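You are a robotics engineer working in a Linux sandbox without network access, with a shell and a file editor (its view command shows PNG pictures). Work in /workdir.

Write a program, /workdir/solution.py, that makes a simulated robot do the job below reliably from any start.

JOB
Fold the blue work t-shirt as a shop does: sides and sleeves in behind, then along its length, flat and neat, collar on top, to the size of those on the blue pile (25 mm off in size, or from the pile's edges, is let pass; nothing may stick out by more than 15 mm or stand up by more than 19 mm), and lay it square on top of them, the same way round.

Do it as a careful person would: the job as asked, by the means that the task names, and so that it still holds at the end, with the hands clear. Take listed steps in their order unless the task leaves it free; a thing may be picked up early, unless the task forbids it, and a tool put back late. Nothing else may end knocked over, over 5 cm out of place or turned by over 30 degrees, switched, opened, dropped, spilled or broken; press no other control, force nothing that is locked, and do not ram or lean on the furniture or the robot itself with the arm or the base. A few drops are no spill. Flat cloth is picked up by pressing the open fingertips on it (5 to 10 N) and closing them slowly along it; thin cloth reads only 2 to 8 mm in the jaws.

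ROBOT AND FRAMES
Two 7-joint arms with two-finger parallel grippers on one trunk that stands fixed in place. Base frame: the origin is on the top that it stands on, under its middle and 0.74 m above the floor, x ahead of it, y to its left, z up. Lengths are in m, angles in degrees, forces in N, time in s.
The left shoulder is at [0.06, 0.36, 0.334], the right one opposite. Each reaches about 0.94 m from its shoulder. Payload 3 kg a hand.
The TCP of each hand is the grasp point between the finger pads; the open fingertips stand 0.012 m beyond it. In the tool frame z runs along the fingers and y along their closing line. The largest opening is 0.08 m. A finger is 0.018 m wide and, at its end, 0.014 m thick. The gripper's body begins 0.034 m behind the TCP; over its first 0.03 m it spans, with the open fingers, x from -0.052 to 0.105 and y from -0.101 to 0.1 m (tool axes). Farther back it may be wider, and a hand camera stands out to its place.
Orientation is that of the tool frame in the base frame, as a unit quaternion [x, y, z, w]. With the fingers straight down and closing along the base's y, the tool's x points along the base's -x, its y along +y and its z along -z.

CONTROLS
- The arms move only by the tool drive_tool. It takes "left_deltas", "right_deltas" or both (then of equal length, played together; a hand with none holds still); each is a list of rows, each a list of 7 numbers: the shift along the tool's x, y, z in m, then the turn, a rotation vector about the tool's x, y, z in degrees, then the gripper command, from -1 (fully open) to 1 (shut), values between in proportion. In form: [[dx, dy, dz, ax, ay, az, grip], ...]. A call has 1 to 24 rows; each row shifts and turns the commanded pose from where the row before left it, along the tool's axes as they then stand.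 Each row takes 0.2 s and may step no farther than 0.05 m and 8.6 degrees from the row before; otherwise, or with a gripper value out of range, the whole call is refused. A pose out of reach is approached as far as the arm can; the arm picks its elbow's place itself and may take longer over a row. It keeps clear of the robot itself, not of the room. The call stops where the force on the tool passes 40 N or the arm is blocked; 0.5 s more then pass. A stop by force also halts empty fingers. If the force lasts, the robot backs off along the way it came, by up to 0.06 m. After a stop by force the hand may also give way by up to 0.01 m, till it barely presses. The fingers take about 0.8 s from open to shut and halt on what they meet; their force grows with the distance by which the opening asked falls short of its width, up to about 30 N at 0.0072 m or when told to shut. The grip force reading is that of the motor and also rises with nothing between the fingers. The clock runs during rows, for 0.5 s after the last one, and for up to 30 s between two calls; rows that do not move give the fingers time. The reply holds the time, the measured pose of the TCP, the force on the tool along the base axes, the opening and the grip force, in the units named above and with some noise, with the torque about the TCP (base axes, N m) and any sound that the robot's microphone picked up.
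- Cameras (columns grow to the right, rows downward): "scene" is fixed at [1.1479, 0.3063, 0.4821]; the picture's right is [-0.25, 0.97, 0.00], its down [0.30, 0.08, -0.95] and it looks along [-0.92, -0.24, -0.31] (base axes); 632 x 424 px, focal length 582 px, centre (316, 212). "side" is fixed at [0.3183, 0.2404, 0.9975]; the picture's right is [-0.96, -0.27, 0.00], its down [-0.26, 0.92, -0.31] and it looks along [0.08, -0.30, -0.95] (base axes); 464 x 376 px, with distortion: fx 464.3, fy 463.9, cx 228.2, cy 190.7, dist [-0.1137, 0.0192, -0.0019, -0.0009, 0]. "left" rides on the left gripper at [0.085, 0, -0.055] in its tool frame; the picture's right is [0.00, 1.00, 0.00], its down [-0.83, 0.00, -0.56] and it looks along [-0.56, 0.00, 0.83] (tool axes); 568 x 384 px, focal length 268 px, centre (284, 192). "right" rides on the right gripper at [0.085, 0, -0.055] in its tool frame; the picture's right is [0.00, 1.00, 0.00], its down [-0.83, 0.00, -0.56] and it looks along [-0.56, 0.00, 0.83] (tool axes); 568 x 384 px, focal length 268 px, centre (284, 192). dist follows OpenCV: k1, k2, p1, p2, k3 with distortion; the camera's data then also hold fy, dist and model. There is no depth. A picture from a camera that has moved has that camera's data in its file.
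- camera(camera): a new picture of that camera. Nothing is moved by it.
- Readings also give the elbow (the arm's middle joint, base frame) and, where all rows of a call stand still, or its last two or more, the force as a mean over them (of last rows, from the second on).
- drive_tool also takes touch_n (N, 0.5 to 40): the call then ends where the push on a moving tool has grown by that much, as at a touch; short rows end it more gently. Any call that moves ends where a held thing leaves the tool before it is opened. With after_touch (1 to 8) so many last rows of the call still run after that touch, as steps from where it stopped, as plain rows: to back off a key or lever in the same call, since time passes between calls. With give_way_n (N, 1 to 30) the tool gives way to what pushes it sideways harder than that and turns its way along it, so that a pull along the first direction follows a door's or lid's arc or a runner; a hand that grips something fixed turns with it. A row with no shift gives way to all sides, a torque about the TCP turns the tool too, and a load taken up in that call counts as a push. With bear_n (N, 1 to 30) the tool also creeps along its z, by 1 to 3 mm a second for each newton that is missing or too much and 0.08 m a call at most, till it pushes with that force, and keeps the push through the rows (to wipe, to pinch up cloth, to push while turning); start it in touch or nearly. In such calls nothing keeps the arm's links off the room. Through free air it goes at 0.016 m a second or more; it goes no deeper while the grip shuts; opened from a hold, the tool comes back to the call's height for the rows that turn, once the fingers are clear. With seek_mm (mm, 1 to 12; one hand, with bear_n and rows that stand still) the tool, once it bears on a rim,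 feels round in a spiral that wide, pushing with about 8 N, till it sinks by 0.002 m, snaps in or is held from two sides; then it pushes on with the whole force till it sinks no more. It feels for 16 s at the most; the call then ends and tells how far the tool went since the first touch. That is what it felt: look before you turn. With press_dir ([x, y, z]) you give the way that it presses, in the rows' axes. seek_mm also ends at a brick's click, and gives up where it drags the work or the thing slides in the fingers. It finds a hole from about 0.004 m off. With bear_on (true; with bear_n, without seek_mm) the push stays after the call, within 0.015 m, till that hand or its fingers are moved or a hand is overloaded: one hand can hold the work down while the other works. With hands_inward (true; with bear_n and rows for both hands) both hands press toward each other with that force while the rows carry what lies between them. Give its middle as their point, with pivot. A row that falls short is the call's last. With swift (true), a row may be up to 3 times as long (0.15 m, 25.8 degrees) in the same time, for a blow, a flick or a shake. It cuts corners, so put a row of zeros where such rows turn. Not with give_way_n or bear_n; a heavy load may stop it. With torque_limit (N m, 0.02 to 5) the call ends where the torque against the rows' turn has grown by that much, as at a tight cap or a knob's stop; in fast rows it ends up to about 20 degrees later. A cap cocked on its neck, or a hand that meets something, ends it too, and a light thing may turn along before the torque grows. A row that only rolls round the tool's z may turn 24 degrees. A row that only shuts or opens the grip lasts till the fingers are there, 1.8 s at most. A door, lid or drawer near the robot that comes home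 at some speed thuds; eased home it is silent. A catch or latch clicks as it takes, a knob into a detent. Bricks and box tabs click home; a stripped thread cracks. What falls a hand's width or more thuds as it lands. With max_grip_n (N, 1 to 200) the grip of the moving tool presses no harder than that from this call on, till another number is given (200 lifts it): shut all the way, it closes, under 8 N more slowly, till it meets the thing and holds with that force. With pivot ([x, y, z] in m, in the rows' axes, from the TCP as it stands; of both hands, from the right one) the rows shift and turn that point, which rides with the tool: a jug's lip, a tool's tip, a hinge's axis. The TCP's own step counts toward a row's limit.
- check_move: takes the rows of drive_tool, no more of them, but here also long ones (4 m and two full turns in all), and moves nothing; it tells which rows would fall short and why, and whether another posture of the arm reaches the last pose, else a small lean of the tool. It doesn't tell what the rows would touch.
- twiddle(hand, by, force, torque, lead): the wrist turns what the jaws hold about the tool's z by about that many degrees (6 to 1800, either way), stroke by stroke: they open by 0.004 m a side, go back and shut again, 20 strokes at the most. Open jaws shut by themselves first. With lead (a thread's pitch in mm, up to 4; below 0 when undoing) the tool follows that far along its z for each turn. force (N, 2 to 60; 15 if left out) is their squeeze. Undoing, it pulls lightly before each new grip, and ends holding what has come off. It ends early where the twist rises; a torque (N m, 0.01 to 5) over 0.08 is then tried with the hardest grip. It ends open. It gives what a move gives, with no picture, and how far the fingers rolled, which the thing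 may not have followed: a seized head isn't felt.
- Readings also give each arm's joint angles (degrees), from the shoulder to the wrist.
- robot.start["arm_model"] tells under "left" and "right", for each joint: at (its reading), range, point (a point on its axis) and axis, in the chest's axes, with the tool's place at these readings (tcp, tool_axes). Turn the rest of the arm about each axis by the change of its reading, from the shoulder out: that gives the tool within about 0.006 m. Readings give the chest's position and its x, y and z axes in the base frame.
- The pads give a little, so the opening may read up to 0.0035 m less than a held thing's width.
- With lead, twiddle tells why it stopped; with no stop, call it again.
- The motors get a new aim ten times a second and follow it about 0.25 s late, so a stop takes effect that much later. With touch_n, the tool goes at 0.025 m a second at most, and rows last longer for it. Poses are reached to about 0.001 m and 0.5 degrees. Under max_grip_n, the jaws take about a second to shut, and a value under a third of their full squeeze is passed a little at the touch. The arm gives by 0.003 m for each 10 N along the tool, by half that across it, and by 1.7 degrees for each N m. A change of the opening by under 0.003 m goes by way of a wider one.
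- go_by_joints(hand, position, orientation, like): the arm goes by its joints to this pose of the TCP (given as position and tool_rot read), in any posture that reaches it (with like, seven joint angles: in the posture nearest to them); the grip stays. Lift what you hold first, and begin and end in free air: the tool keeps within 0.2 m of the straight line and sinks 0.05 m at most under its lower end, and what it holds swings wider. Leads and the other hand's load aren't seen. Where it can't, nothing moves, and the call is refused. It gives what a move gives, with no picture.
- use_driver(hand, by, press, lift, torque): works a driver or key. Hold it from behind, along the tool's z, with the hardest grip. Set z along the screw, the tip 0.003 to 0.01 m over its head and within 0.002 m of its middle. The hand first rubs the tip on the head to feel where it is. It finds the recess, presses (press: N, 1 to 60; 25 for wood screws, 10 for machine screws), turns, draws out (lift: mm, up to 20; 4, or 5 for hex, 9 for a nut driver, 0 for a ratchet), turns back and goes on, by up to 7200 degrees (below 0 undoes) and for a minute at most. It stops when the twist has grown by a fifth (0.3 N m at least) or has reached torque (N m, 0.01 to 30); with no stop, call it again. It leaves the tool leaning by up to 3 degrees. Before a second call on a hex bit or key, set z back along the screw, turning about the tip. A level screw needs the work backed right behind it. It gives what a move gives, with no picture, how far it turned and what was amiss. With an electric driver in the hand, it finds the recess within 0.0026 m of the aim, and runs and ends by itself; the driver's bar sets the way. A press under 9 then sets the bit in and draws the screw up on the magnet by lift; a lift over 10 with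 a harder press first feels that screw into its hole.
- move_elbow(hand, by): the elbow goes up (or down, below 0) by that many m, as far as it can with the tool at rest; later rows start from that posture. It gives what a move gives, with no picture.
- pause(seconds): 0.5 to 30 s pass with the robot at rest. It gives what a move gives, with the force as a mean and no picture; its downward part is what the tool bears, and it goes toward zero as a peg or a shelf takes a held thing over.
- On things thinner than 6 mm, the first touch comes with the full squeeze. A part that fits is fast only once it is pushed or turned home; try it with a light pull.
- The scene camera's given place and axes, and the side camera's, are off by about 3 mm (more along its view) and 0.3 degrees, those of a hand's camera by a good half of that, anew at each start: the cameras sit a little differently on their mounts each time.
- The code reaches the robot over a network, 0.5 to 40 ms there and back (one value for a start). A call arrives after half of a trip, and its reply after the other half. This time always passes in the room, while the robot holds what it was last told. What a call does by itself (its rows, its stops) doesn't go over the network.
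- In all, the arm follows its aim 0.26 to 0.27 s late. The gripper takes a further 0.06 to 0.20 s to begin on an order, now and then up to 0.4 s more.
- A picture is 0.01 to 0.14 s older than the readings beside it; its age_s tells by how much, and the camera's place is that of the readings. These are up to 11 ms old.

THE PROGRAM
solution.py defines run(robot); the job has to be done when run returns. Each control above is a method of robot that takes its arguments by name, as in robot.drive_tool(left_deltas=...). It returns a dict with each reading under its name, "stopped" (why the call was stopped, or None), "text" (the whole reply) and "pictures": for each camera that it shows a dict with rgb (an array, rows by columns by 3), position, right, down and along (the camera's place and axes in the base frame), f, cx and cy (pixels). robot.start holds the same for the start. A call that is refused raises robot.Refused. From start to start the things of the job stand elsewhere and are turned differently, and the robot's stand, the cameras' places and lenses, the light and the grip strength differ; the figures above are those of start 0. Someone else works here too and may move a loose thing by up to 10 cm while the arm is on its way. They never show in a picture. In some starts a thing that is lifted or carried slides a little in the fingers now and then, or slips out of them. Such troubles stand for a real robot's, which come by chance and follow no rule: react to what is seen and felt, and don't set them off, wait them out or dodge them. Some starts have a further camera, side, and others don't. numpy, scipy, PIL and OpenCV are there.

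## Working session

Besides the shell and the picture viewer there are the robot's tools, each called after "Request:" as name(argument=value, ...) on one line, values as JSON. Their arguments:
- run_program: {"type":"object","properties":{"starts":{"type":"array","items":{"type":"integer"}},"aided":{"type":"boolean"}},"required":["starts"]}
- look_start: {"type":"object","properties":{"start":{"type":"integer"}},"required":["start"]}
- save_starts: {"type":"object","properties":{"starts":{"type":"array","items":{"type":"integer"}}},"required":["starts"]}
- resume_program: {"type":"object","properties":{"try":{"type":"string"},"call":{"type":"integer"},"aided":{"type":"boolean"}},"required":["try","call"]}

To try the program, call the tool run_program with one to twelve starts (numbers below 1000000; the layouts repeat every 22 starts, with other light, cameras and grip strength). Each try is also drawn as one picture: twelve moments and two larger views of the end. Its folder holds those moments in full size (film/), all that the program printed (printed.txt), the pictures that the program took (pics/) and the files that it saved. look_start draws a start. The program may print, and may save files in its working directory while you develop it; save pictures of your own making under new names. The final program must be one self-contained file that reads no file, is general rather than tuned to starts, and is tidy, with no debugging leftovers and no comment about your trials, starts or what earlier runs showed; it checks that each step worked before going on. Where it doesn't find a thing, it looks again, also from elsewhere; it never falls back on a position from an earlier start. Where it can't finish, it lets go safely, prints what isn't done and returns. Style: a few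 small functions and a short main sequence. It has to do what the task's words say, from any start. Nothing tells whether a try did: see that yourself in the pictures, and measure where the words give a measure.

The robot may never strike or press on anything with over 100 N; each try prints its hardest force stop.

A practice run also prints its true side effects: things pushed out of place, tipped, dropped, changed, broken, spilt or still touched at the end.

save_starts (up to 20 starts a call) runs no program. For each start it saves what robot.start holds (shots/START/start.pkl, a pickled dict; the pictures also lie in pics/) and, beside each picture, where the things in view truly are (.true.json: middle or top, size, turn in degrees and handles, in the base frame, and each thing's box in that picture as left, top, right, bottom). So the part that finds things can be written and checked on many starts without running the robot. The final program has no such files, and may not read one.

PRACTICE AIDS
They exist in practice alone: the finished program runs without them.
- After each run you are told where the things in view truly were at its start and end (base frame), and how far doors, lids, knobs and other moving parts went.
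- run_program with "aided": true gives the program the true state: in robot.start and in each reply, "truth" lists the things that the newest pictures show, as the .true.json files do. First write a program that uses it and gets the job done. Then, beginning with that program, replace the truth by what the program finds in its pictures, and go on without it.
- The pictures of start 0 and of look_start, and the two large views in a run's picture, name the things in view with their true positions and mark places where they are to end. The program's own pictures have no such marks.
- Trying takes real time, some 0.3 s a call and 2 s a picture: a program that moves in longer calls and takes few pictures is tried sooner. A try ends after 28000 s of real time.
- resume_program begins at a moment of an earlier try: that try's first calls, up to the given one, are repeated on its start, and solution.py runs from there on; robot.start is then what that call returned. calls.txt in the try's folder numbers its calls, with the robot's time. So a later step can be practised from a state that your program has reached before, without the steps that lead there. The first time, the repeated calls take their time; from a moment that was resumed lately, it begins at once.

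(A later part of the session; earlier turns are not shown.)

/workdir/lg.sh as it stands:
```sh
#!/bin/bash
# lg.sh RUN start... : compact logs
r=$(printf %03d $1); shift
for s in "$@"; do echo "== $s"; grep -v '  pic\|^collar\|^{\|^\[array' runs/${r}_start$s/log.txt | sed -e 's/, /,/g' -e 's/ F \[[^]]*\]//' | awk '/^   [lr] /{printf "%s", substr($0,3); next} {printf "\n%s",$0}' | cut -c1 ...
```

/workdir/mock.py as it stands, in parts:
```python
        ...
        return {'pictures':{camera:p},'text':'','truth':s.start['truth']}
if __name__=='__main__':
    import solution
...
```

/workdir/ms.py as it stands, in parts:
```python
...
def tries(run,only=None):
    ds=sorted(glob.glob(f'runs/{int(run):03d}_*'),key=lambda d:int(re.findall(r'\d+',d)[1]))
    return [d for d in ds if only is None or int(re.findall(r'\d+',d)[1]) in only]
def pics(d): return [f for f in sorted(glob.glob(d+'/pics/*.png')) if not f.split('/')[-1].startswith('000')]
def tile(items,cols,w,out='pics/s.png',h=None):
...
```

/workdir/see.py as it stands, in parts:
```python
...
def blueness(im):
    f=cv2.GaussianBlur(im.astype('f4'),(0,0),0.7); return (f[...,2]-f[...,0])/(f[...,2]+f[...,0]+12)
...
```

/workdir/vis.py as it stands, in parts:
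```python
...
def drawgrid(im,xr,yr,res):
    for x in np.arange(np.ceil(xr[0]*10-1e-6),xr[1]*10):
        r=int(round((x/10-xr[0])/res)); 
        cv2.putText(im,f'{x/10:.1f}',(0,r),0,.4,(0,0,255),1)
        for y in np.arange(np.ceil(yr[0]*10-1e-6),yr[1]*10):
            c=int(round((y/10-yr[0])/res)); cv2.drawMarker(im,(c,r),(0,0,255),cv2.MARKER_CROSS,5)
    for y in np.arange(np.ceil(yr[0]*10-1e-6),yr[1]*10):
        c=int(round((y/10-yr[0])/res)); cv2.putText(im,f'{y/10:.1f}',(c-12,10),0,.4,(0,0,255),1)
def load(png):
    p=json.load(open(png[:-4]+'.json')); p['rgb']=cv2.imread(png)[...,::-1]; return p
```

View /workdir/pics/s.png

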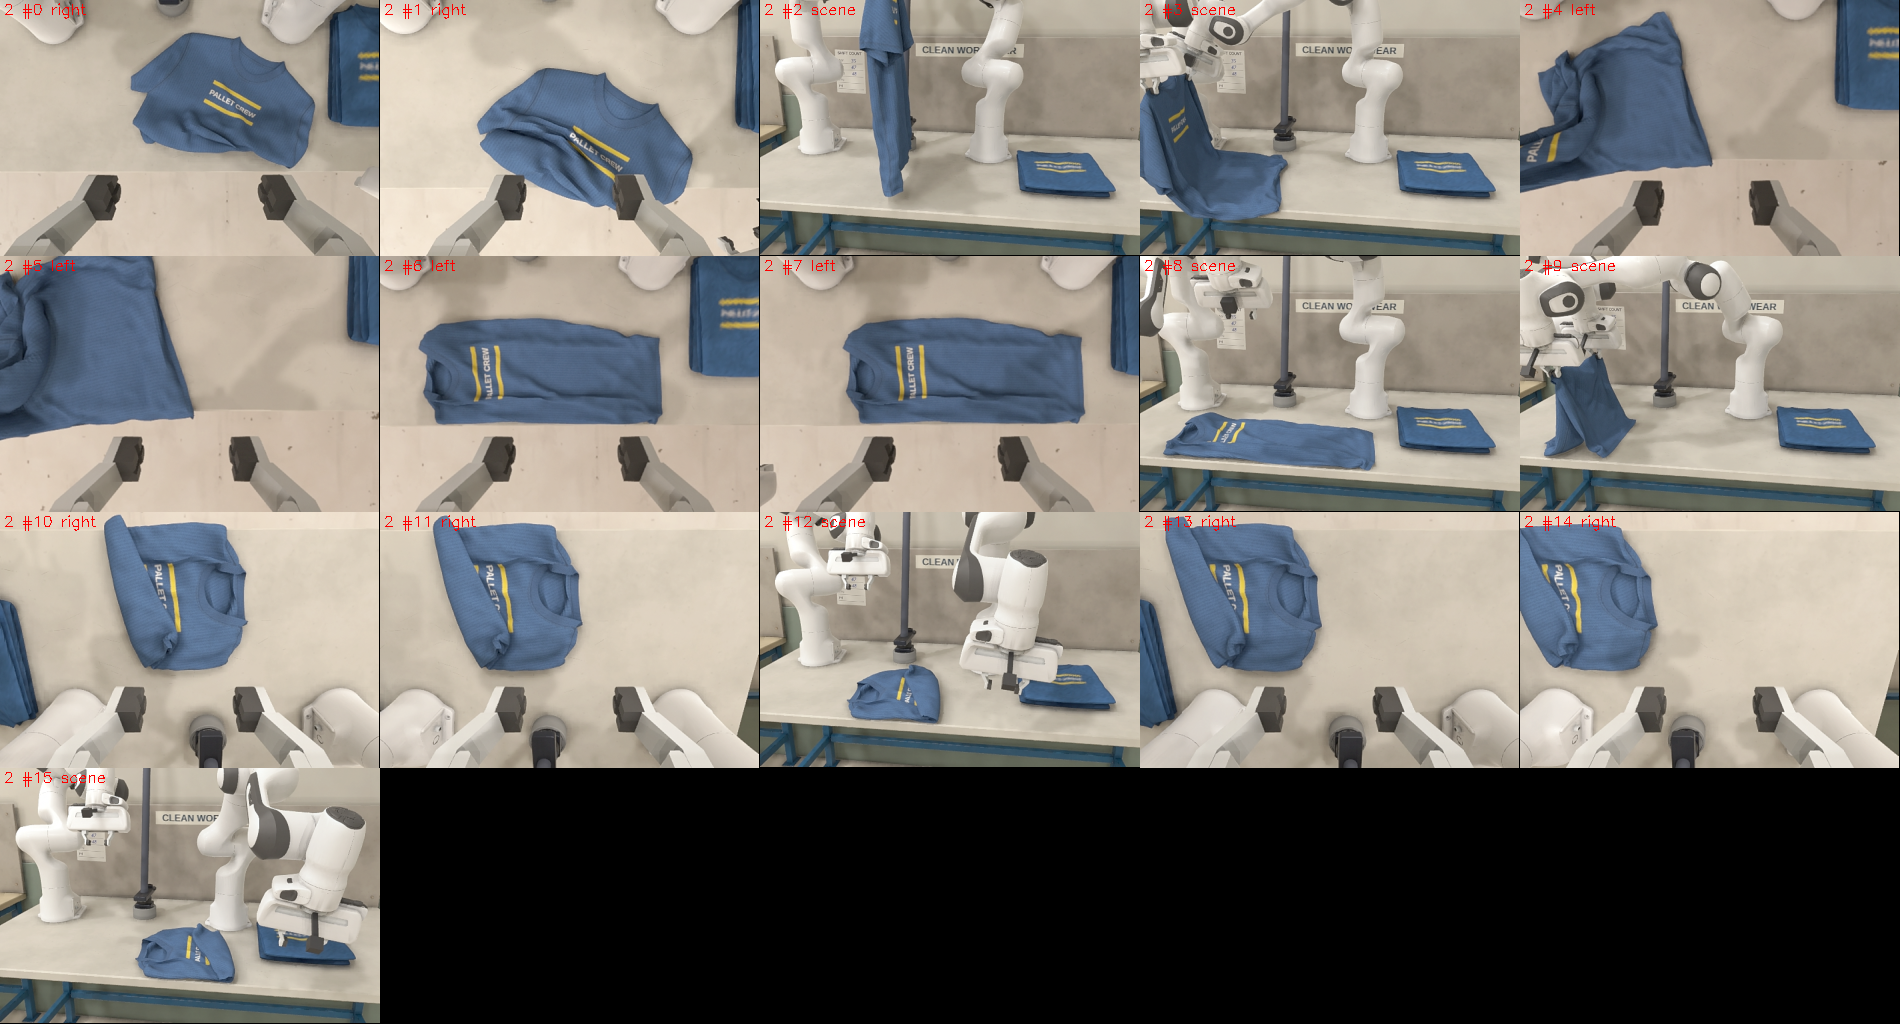

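```bash
cd /workdir && cat > pick.py <<'E'
"""pick.py RUN 'start:idx,start:idx,...' z x0 x1 y0 y1 res cols  (top views)   or  pick.py RUN list raw cols w"""
import sys,cv2,numpy as np,vis,ms
run=sys.argv[1]; L=[tuple(map(int,a.split(':'))) for a in sys.argv[2].split(',')]
if sys.argv[3]=='raw':
    ms.tile([(f'{s} #{i}',cv2.imread(ms.pics(ms.tries(run,[s])[0])[i])) for s,i in L],int(sys.argv[4]),int(sys.argv[5])); sys.exit()
z=float(sys.argv[3]); b=[float(a) for a in sys.argv[4:]]; ims=[]
for s,i in L:
    im=vis.top(vis.load(ms.pics(ms.tries(run,[s])[0])[i]),z,b[0:2],b[2:4],b[4]); im=(255*(im/255.)**0.7).astype('u1')
    cv2.putText(im,f'{s} #{i}',(30,32),0,.6,(0,0,255),2); ims.append(im)
c=int(b[5])
while len(ims)%c: ims.append(0*ims[0])
cv2.imwrite('pics/s.png',np.vstack([np.hstack(ims[i:i+c]) for i in range(0,len(ims),c)]))
E
python3 pick.py 16 1:6,2:6,3:5,4:6,6:5,7:6,8:5,9:6,10:5,11:6,16:5 0.01 0.18 0.58 -0.43 0.48 0.0014 3; cp pics/s.png pics/a.png
python3 pick.py 16 1:10,2:10,3:9,4:10,6:9,7:10,8:9,9:10,10:9,16:10,1:13,2:13 0.02 0.15 0.6 -0.25 0.5 0.0014 3; cp pics/s.png pics/b.png
python3 pick.py 16 1:9,2:9,3:8,4:9,6:8,7:9,8:8,9:9,10:8,11:9,11:10,16:8,16:9,16:12,9:12,10:11 raw 4 470; cp pics/s.png pics/c.png
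```

```text
(no output)
```

View /workdir/pics/a.png

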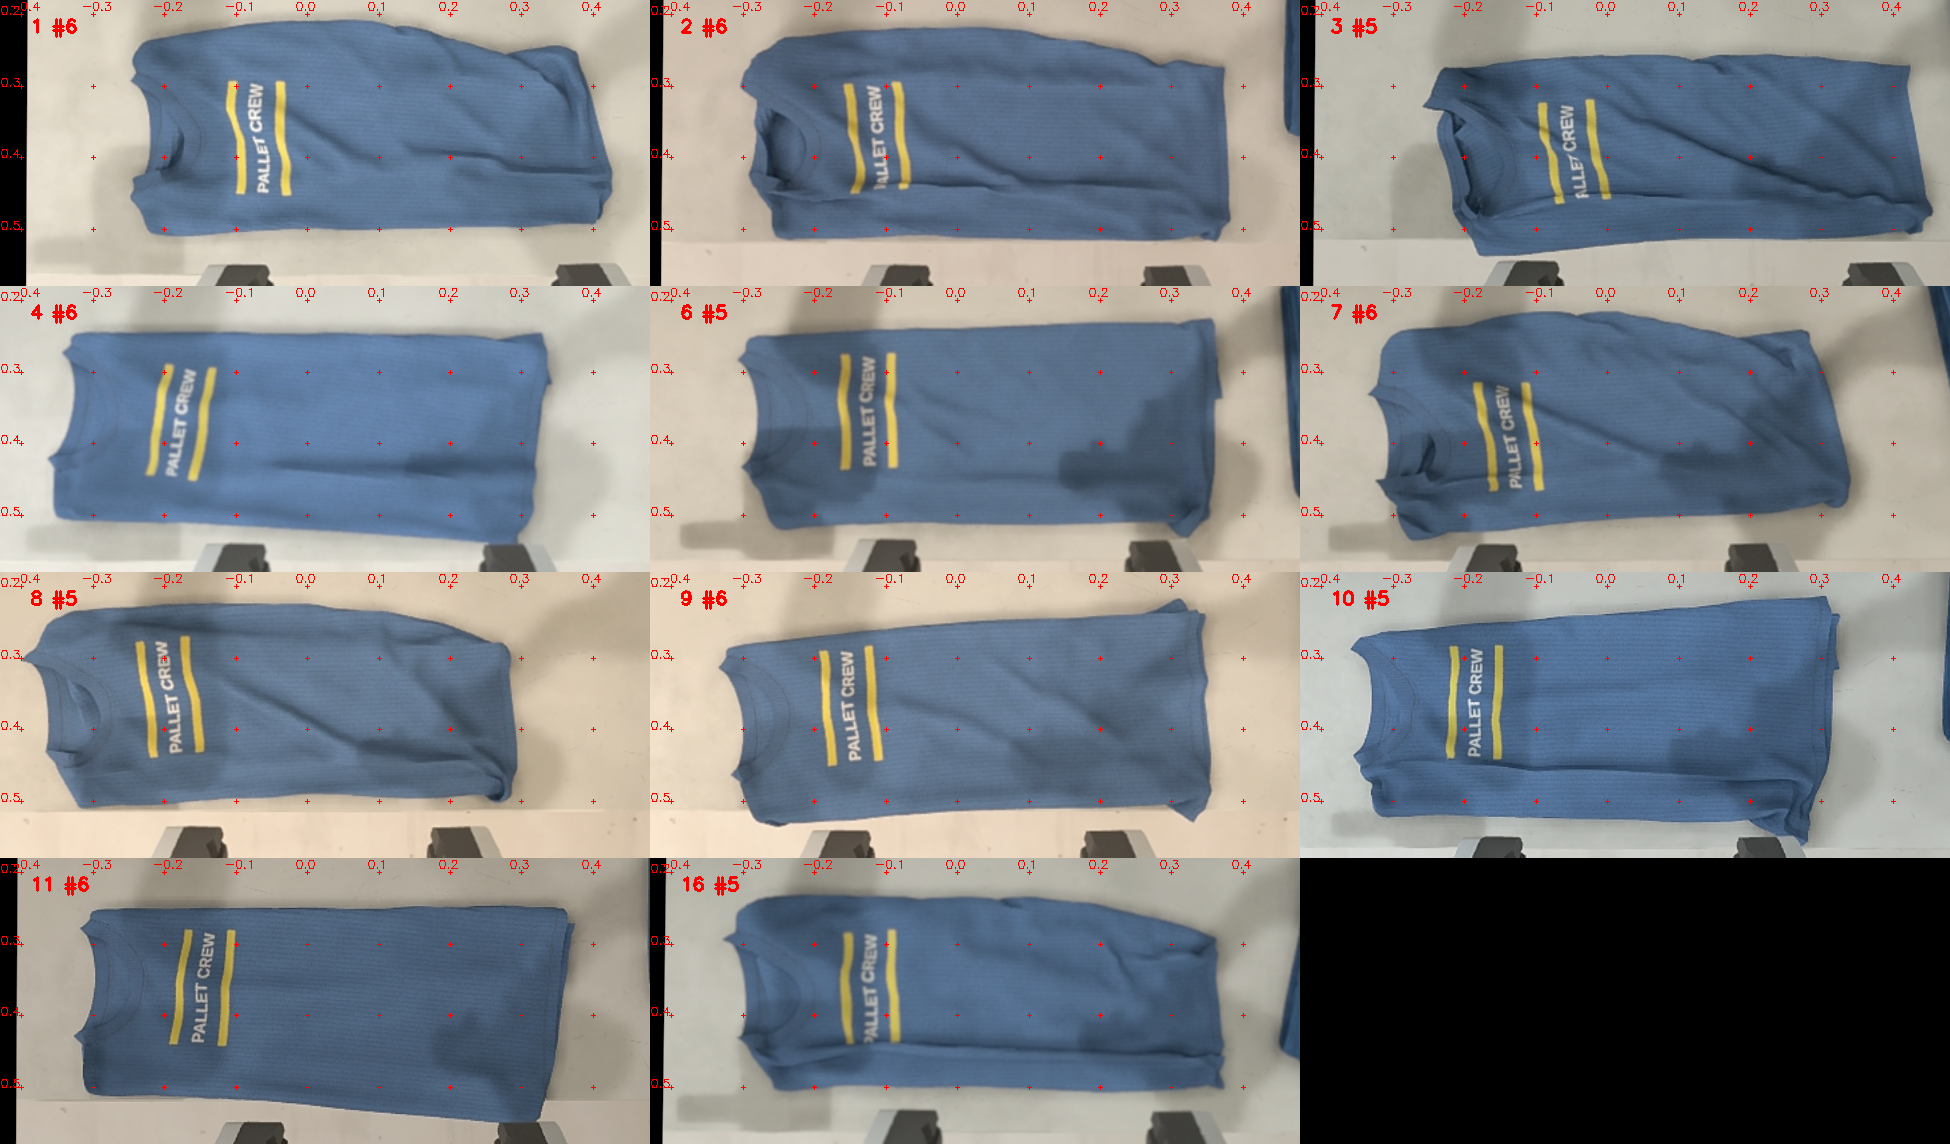

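View /workdir/pics/b.png

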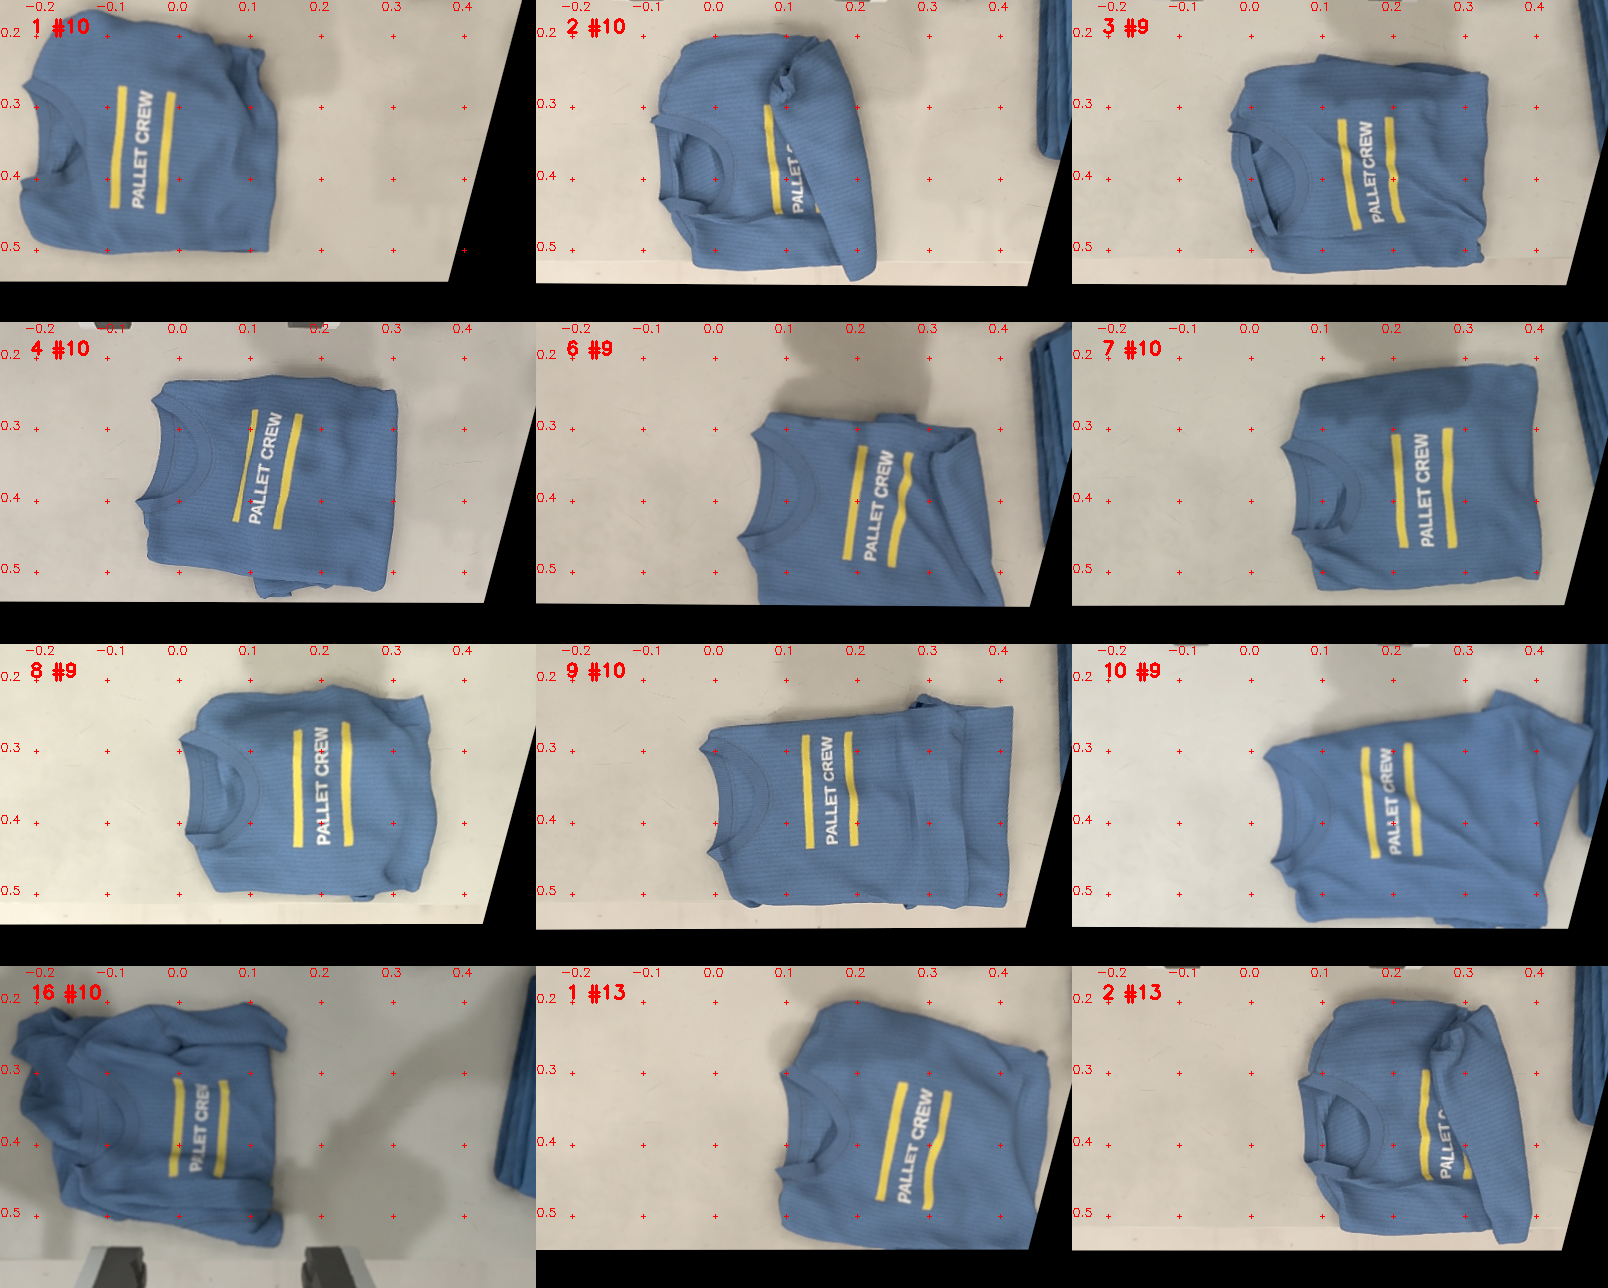

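View /workdir/pics/c.png

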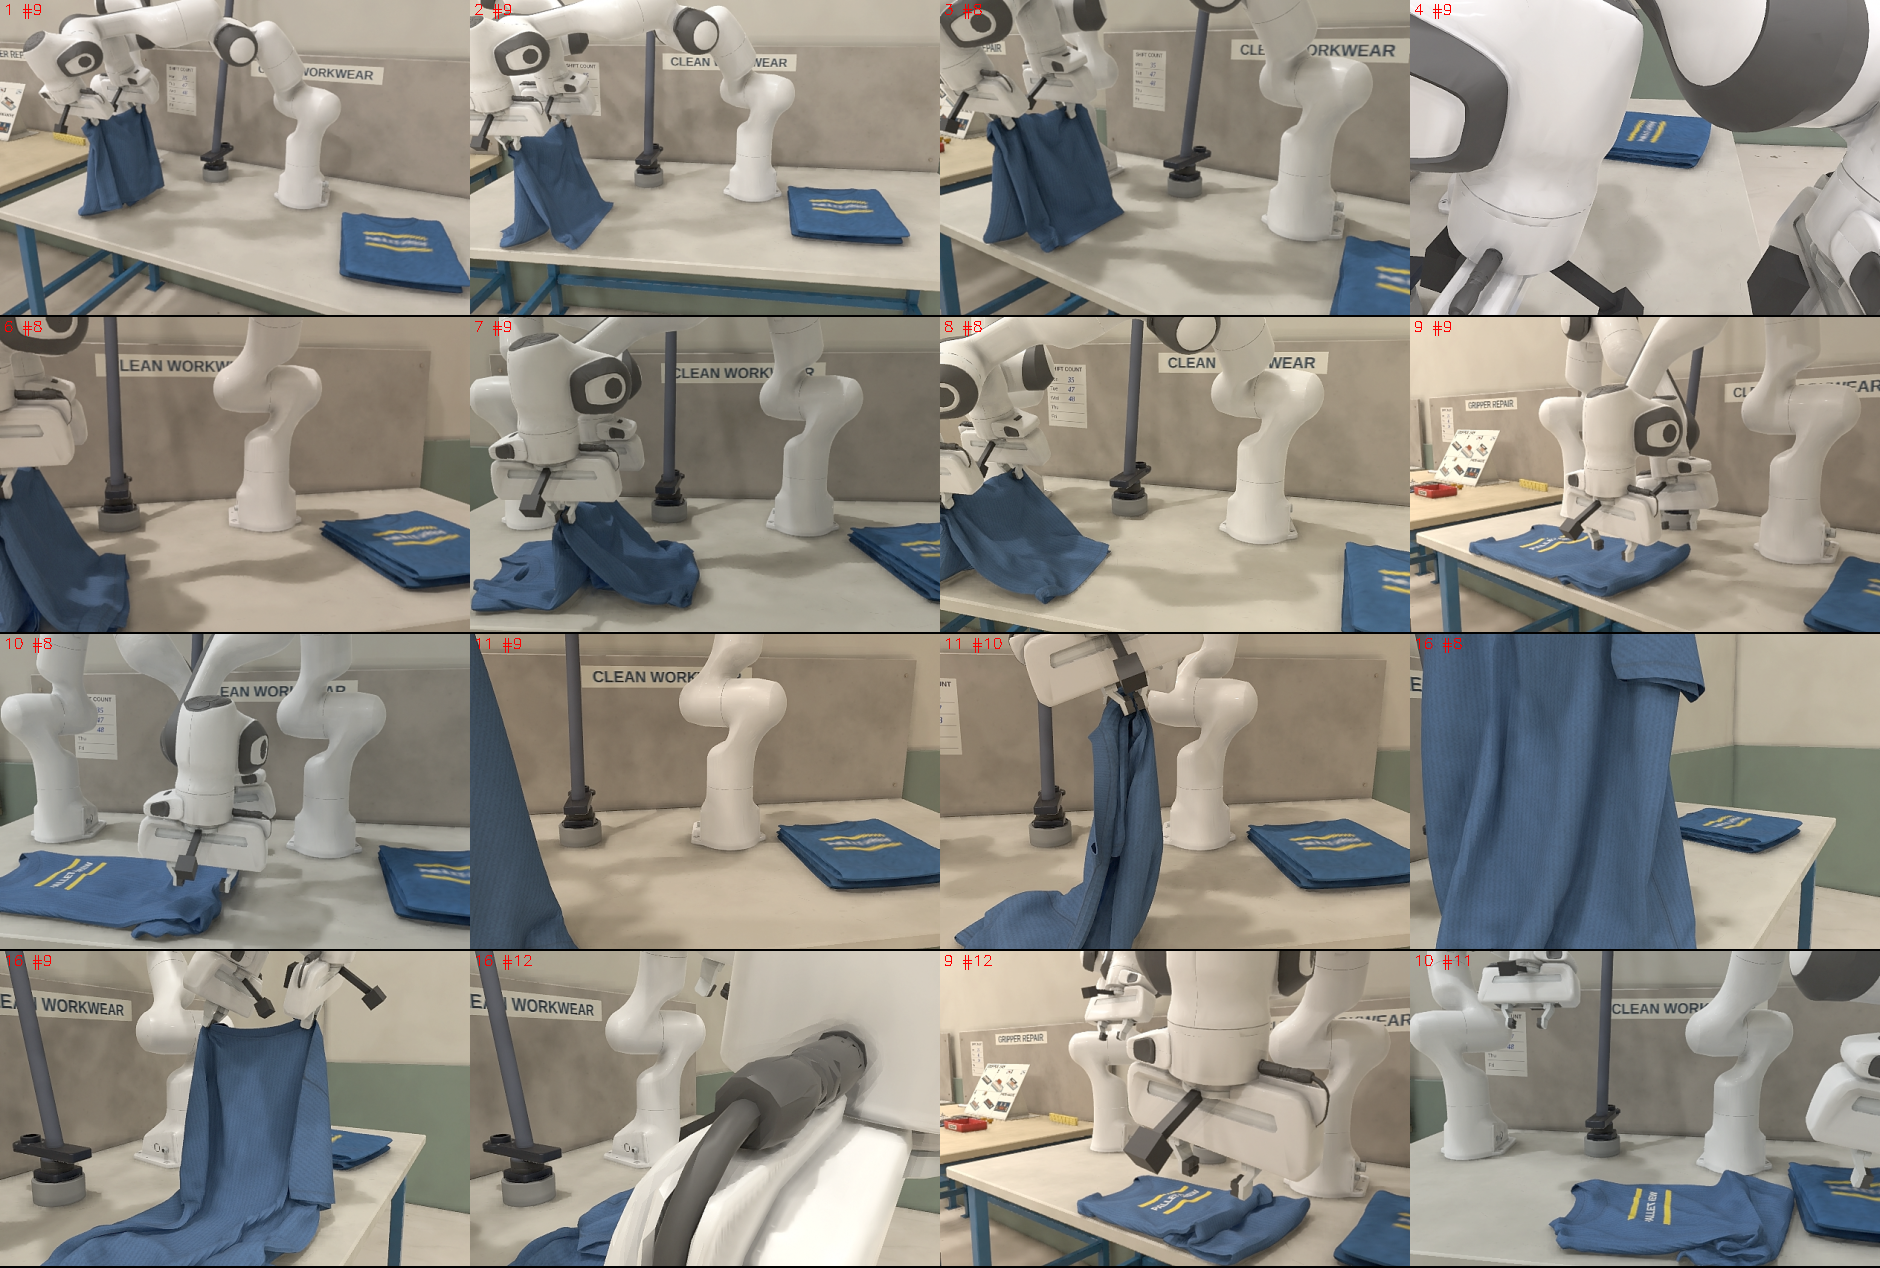

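```bash
cd /workdir && which gcc cc g++ clang tcc; python3 -c "import numba" ; cat > hm.py <<'E'
"""hm.py RUN 'start:idx,...' x0 x1 y0 y1 res cols : plane-sweep height maps from pictures idx, idx+1"""
import sys,cv2,numpy as np,vis,ms
from scipy import ndimage as ndi
from see import blueness
def height(A,B,xr,yr,res,zs=np.arange(-0.01,0.09,0.002)):
    C=[];T=[]
    def prep(p):
        g=np.log(p['rgb'].astype('f4').sum(2)+10); g=cv2.GaussianBlur(g,(0,0),0.8)-cv2.GaussianBlur(g,(0,0),3.5); return dict(p,rgb=np.dstack([g,g,g]))
    a,b=prep(A),prep(B)
    for z in zs:
        u=vis.top(a,z,xr,yr,res,False)[...,0]; v=vis.top(b,z,xr,yr,res,False)[...,0]; s=0.006/res; f=lambda x:cv2.GaussianBlur(x,(0,0),s)
        C.append(1-f(u*v)/np.sqrt(f(u*u)*f(v*v)+1e-12)); T.append(vis.top(A,z,xr,yr,res,False))
    C=np.array(C); S=np.zeros_like(C)
    for ax in (1,2):
        for d in (1,-1):
            c=np.moveaxis(C,ax,0)[::d]; L=np.zeros_like(c); L[0]=c[0]
            for i in range(1,len(c)):
                p=L[i-1]; m=p.min(0); q=np.minimum(p,np.minimum(np.r_[p[1:],p[-1:]],np.r_[p[:1],p[:-1]])+0.25); L[i]=c[i]+np.minimum(q,m+3.5)-m
            S+=np.moveaxis(L[::d],0,ax)
    k=S.argmin(0); return ndi.gaussian_filter(zs[k],1),np.take_along_axis(np.array(T),k[None,...,None],0)[0]
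if __name__=='__main__':
    run=sys.argv[1]; L=[tuple(map(int,a.split(':'))) for a in sys.argv[2].split(',')]; b=[float(a) for a in sys.argv[3:]]; ims=[]
    for s,i in L:
        P=ms.pics(ms.tries(run,[s])[0]); H,T=height(vis.load(P[i]),vis.load(P[i+1]),b[0:2],b[2:4],b[4])
        m=ndi.binary_fill_holes(blueness(T[...,::-1])>0.13); im=cv2.applyColorMap(np.clip(H/0.06*255,0,255).astype('u1'),cv2.COLORMAP_TURBO); im[~m]=255
        g=T.astype('f4').mean(2); g=np.clip(g/ (np.median(g[m])+1),0.5,1.3); im=np.where(m[...,None],np.clip(im*g[...,None]**1.5,0,255),im).astype('u1')
        vis.drawgrid(im,b[0:2],b[2:4],b[4]); e=ndi.binary_erosion(m,iterations=4)
        cv2.putText(im,f'{s} #{i} med {np.median(H[e])*1e3:.0f} p90 {np.percentile(H[e],90)*1e3:.0f} max {np.percentile(H[e],99.7)*1e3:.0f}',(30,30),0,.5,(0,0,0),1); ims.append(im)
    c=int(b[5])
    while len(ims)%c: ims.append(0*ims[0])
    out=np.vstack([np.hstack(ims[i:i+c]) for i in range(0,len(ims),c)]); bar=cv2.applyColorMap(np.tile(np.linspace(0,255,600).astype('u1'),(16,1)),cv2.COLORMAP_TURBO); out[-16:,:600]=bar
    for k in range(6): cv2.putText(out,str(k*10),(k*100,out.shape[0]-3),0,.45,(255,255,255),1)
    cv2.imwrite('pics/s.png',out)
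E
time python3 hm.py 16 1:6,2:6,3:5,4:6,6:5,7:6,8:5,9:6,10:5,11:6,16:5 0.16 0.58 -0.43 0.48 0.0018 3; cp pics/s.png pics/a.png;  python3 hm.py 16 3:9,4:10,7:10,8:9,9:10,1:10 0.15 0.6 -0.25 0.45 0.0015 3; cp pics/s.png pics/b.png
```

```text
which: no gcc in (/usr/local/sbin:/usr/local/bin:/usr/sbin:/usr/bin:/sbin:/bin)
which: no cc in (/usr/local/sbin:/usr/local/bin:/usr/sbin:/usr/bin:/sbin:/bin)
which: no g++ in (/usr/local/sbin:/usr/local/bin:/usr/sbin:/usr/bin:/sbin:/bin)
which: no clang in (/usr/local/sbin:/usr/local/bin:/usr/sbin:/usr/bin:/sbin:/bin)
which: no tcc in (/usr/local/sbin:/usr/local/bin:/usr/sbin:/usr/bin:/sbin:/bin)
Traceback (most recent call last):
  File "<string>", line 1, in <module>
    import numba
ModuleNotFoundError: No module named 'numba'

real	0m10.151s
user	0m10.025s
sys	0m0.992s
```

View /workdir/pics/a.png

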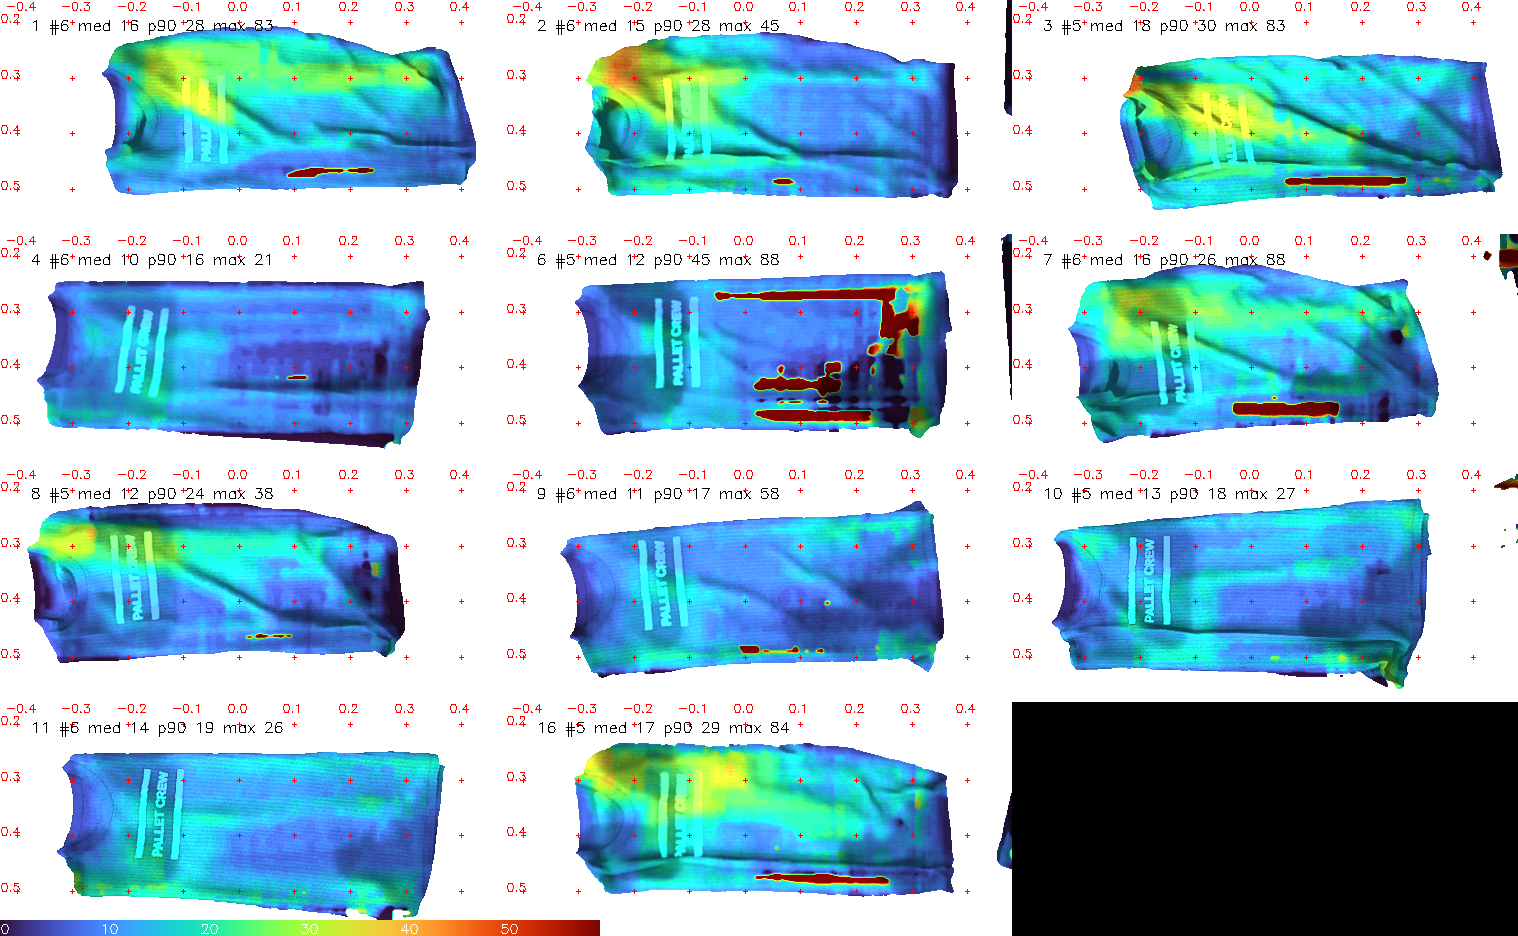

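View /workdir/pics/b.png

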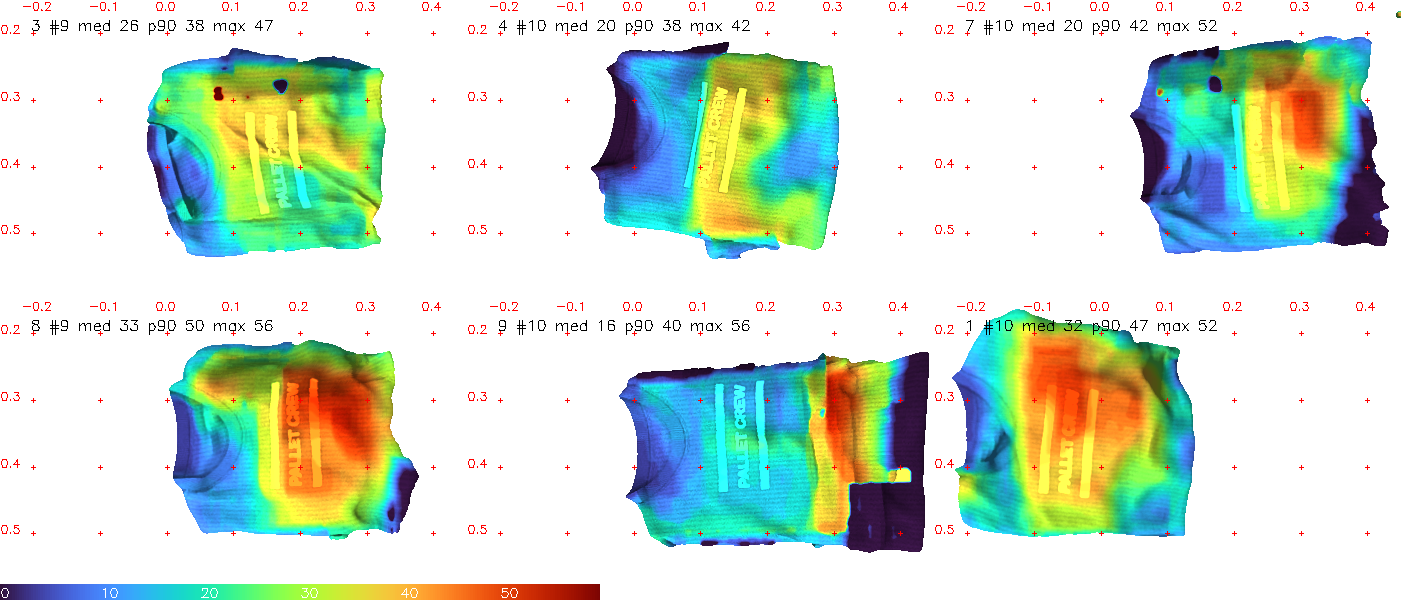

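```bash
cd /workdir && for s in 0 1 2 3 4 6 7 8 9 10 11 16; do ./lg.sh 16 $s | grep '==\|pinch\|taut\|stopped\|^hem\|near\|down' | sed -e 's/ q \[[^]]*\]//g' | cut -c1-150; done; python3 pick.py 16 1:5,2:5,3:4,4:5,6:4,7:5,8:4,9:5,10:4,11:5,16:4 0.004 0.05 0.6 -0.35 0.35 0.0015 4; cp pics/s.png pics/a.png
```

```text
== 0
[13 367s sim 28.6] pinch l [0.354,0.216,0.014] w 0.0059 r [0.189,-0.016,0.014] w 0.0039
    ! 16 stopped in row 7 (left hand): the force on the tool passed its limit at 40 N (the readings are from after the stop); the commanded pose is no
[16 552s sim 35.8] stopped l [0.203,-0.105,0.547] w 0.0033 r [0.482,-0.048,0.542] w 0.0041
    s.log('stopped'); raise Abort()
== 1
[13 368s sim 27.8] pinch l [0.384,0.304,0.015] w 0.0027 r [0.183,0.105,0.015] w 0.0029
hem [0.45290473 0.11709803]
[29 739s sim 54.7] pinch l [0.45,0.115,0.015] w 0.0021 r [0.53,-0.361,0.22] w 0.0026
[31 806s sim 60.3] taut l [0.503,0.404,0.538] w 0.0021 r [0.496,-0.247,0.54] w 0.0032
[32 836s sim 63.2] near l [0.223,0.408,0.26] w 0.0021 r [0.228,-0.245,0.261] w 0.0032
[33 876s sim 66.2] down l [0.48,0.402,0.021] w 0.0021 r [0.479,-0.245,0.023] w 0.0032
[44 1028s sim 89.8] pinch l [0.459,0.122,0.016] w 0.0034 r [0.258,0.127,0.016] w 0.0037
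[47 1134s sim 96.1] down l [0.457,0.125,0.037] w 0.0034 r [0.256,0.129,0.038] w 0.004
[57 1232s sim 110.7] pinch l [0.479,0.114,0.016] w 0.0038 r [0.232,0.108,0.019] w 0.0038
== 2
[13 320s sim 24.4] pinch l [0.386,0.306,0.015] w 0.0033 r [0.236,0.066,0.015] w 0.0021
hem [0.45681181 0.09493986]
[28 760s sim 53.9] pinch l [0.458,0.096,0.015] w 0.0023 r [0.53,-0.36,0.221] w 0.0021
[30 822s sim 59.4] taut l [0.502,0.381,0.539] w 0.0025 r [0.5,-0.264,0.539] w 0.0021
[31 853s sim 62.3] near l [0.223,0.384,0.262] w 0.0025 r [0.225,-0.262,0.262] w 0.0021
[32 892s sim 65.2] down l [0.479,0.382,0.021] w 0.0025 r [0.48,-0.261,0.022] w 0.0021
[44 1027s sim 86.4] pinch l [0.492,0.059,0.015] w 0.0037 r [0.242,0.071,0.015] w 0.0035
[47 1149s sim 92.8] down l [0.491,0.201,0.034] w 0.0033 r [0.241,0.214,0.035] w 0.0035
[56 1264s sim 105.0] pinch l [0.516,0.216,0.019] w 0.0065 r [0.226,0.16,0.026] w 0.0044
== 3
[13 338s sim 26.8] pinch l [0.379,0.278,0.014] w 0.0033 r [0.223,0.042,0.015] w 0.0028
hem [0.45855412 0.08509281]
[23 639s sim 45.6] pinch l [0.461,0.085,0.017] w 0.0027 r [0.53,-0.361,0.22] w 0.0023
[25 706s sim 51.1] taut l [0.504,0.384,0.538] w 0.0028 r [0.498,-0.264,0.538] w 0.0023
[26 740s sim 54.0] near l [0.224,0.385,0.26] w 0.0028 r [0.226,-0.264,0.261] w 0.0023
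[27 783s sim 57.1] down l [0.48,0.383,0.023] w 0.0028 r [0.48,-0.264,0.022] w 0.0023
[38 960s sim 81.1] pinch l [0.472,0.118,0.016] w 0.0064 r [0.304,0.115,0.018] w 0.0065
[41 1112s sim 88.3] down l [0.475,0.304,0.033] w 0.0062 r [0.301,0.298,0.035] w 0.0065
== 4
[13 298s sim 25.7] pinch l [0.386,0.3,0.014] w 0.0034 r [0.202,0.086,0.015] w 0.0028
hem [0.45578201 0.10085084]
[29 672s sim 52.8] pinch l [0.453,0.097,0.015] w 0.0037 r [0.528,-0.363,0.219] w 0.0027
[31 741s sim 58.4] taut l [0.5,0.354,0.538] w 0.0037 r [0.501,-0.296,0.539] w 0.0034
[32 774s sim 61.4] near l [0.227,0.355,0.257] w 0.0037 r [0.225,-0.296,0.262] w 0.0034
[33 811s sim 64.3] down l [0.479,0.353,0.023] w 0.0036 r [0.479,-0.296,0.023] w 0.0034
[44 919s sim 84.4] pinch l [0.499,0.009,0.017] w 0.0054 r [0.265,0.015,0.018] w 0.008
[47 1059s sim 90.9] down l [0.501,0.284,0.037] w 0.005 r [0.264,0.291,0.036] w 0.0069
== 6
[13 266s sim 23.6] pinch l [0.364,0.244,0.015] w 0.0029 r [0.236,-0.01,0.014] w 0.0028
hem [0.45819063 0.08705957]
[23 616s sim 46.5] pinch l [0.46,0.085,0.015] w 0.0047 r [0.53,-0.36,0.221] w 0.0025
[25 677s sim 51.5] taut l [0.5,0.342,0.538] w 0.0049 r [0.5,-0.282,0.54] w 0.0025
[26 714s sim 54.5] near l [0.227,0.344,0.26] w 0.0049 r [0.226,-0.283,0.259] w 0.0025
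[27 754s sim 57.5] down l [0.479,0.34,0.024] w 0.0043 r [0.478,-0.283,0.021] w 0.0025
[39 931s sim 82.8] pinch l [0.478,0.07,0.018] w 0.0077 r [0.272,0.068,0.017] w 0.0064
[42 1062s sim 89.0] down l [0.478,0.285,0.033] w 0.0076 r [0.27,0.282,0.034] w 0.0068
== 7
[13 356s sim 28.0] pinch l [0.368,0.245,0.015] w 0.0037 r [0.207,0.01,0.014] w 0.0054
hem [0.4603662  0.07475035]
[28 711s sim 53.9] pinch l [0.46,0.074,0.017] w 0.0035 r [0.531,-0.36,0.219] w 0.0049
[30 774s sim 59.3] taut l [0.5,0.281,0.537] w 0.0035 r [0.499,-0.338,0.54] w 0.0046
[31 804s sim 62.2] near l [0.225,0.282,0.26] w 0.0035 r [0.227,-0.344,0.262] w 0.0044
[32 843s sim 65.2] down l [0.479,0.281,0.023] w 0.0035 r [0.48,-0.34,0.022] w 0.0043
[43 1010s sim 89.5] pinch l [0.482,0.049,0.015] w 0.004 r [0.243,0.035,0.015] w 0.0049
[46 1111s sim 95.3] down l [0.483,0.352,0.038] w 0.0038 r [0.24,0.339,0.035] w 0.0047
== 8
[13 350s sim 25.5] pinch l [0.376,0.268,0.015] w 0.0036 r [0.231,0.024,0.015] w 0.0031
hem [0.45612305 0.09888012]
[23 640s sim 44.5] pinch l [0.457,0.099,0.017] w 0.0033 r [0.53,-0.36,0.22] w 0.0028
[25 705s sim 49.6] taut l [0.499,0.285,0.538] w 0.0032 r [0.501,-0.344,0.54] w 0.0028
[26 739s sim 52.6] near l [0.226,0.286,0.259] w 0.0032 r [0.223,-0.346,0.261] w 0.0028
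[27 776s sim 55.5] down l [0.478,0.282,0.022] w 0.0032 r [0.478,-0.345,0.022] w 0.0028
[38 923s sim 79.5] pinch l [0.461,-0.026,0.017] w 0.0045 r [0.255,-0.024,0.015] w 0.0045
[41 1041s sim 85.7] down l [0.46,0.333,0.034] w 0.0044 r [0.256,0.335,0.036] w 0.0046
== 9
[13 402s sim 28.2] pinch l [0.376,0.266,0.014] w 0.0044 r [0.237,0.016,0.015] w 0.0037
hem [0.45716494 0.09297127]
[28 751s sim 54.0] pinch l [0.457,0.092,0.015] w 0.0039 r [0.53,-0.358,0.223] w 0.0023
[30 806s sim 59.0] taut l [0.501,0.285,0.537] w 0.004 r [0.5,-0.345,0.539] w 0.0023
[31 836s sim 61.9] near l [0.226,0.288,0.261] w 0.004 r [0.226,-0.345,0.26] w 0.0023
[32 875s sim 65.0] down l [0.479,0.284,0.022] w 0.004 r [0.479,-0.344,0.024] w 0.0023
[43 1046s sim 88.9] pinch l [0.486,0.189,0.019] w 0.0069 r [0.267,0.176,0.02] w 0.0078
[51 1212s sim 101.6] pinch l [0.491,0.049,0.022] w 0.0069 r [0.271,0.041,0.022] w 0.0069
[52 1267s sim 104.3] down l [0.489,0.328,0.033] w 0.0063 r [0.269,0.312,0.033] w 0.0065
== 10
[13 275s sim 23.8] pinch l [0.352,0.213,0.015] w 0.003 r [0.176,-0.01,0.015] w 0.0024
hem [0.46176661 0.06687387]
[24 641s sim 45.4] pinch l [0.461,0.068,0.015] w 0.0055 r [0.53,-0.36,0.22] w 0.0023
[26 706s sim 50.1] taut l [0.5,0.278,0.539] w 0.0056 r [0.499,-0.338,0.541] w 0.0024
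[27 742s sim 53.1] near l [0.225,0.28,0.26] w 0.0056 r [0.226,-0.338,0.258] w 0.0024
[28 785s sim 56.0] down l [0.481,0.278,0.023] w 0.0056 r [0.482,-0.338,0.023] w 0.0024
[40 934s sim 78.0] pinch l [0.503,0.151,0.02] w 0.0044 r [0.257,0.156,0.02] w 0.0061
[48 1180s sim 93.6] pinch l [0.498,0.01,0.018] w 0.0061 r [0.268,0.014,0.024] w 0.0043
[49 1222s sim 96.6] down l [0.497,0.296,0.034] w 0.0061 r [0.268,0.296,0.032] w 0.0042
== 11
[13 340s sim 24.7] pinch l [0.387,0.293,0.014] w 0.0032 r [0.232,0.055,0.015] w 0.0026
hem [0.45748049 0.09099606]
[28 742s sim 51.9] pinch l [0.457,0.089,0.015] w 0.0045 r [0.53,-0.36,0.218] w 0.0026
[30 810s sim 57.0] taut l [0.501,0.37,0.539] w 0.0044 r [0.5,-0.253,0.54] w 0.0026
[31 844s sim 60.0] near l [0.224,0.373,0.259] w 0.0044 r [0.225,-0.253,0.261] w 0.0026
[32 885s sim 62.9] down l [0.481,0.371,0.022] w 0.0044 r [0.48,-0.25,0.022] w 0.0026
[43 1049s sim 84.5] pinch l [0.276,-0.295,0.018] w 0.0 r [0.509,-0.278,0.015] w 0.0077
[48 1210s sim 95.0] down l [0.273,-0.138,0.038] w 0.0 r [0.509,-0.126,0.041] w 0.0038
== 16
[13 314s sim 25.3] pinch l [0.351,0.223,0.015] w 0.0033 r [0.253,-0.043,0.015] w 0.0041
hem [0.45610685 0.09887726]
[23 634s sim 44.2] pinch l [0.456,0.099,0.017] w 0.0022 r [0.531,-0.36,0.221] w 0.0038
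[25 703s sim 49.6] taut l [0.501,0.376,0.539] w 0.0023 r [0.5,-0.263,0.54] w 0.004
[26 741s sim 52.5] near l [0.226,0.382,0.26] w 0.0023 r [0.225,-0.261,0.26] w 0.004
[27 786s sim 55.5] down l [0.48,0.38,0.023] w 0.0023 r [0.48,-0.259,0.024] w 0.004
[39 916s sim 74.5] pinch l [0.269,-0.294,0.019] w 0.0018 r [0.452,-0.272,0.015] w 0.0026
[48 1107s sim 87.5] down l [0.268,-0.119,0.062] w 0.002 r [0.454,-0.12,0.04] w 0.0027
```

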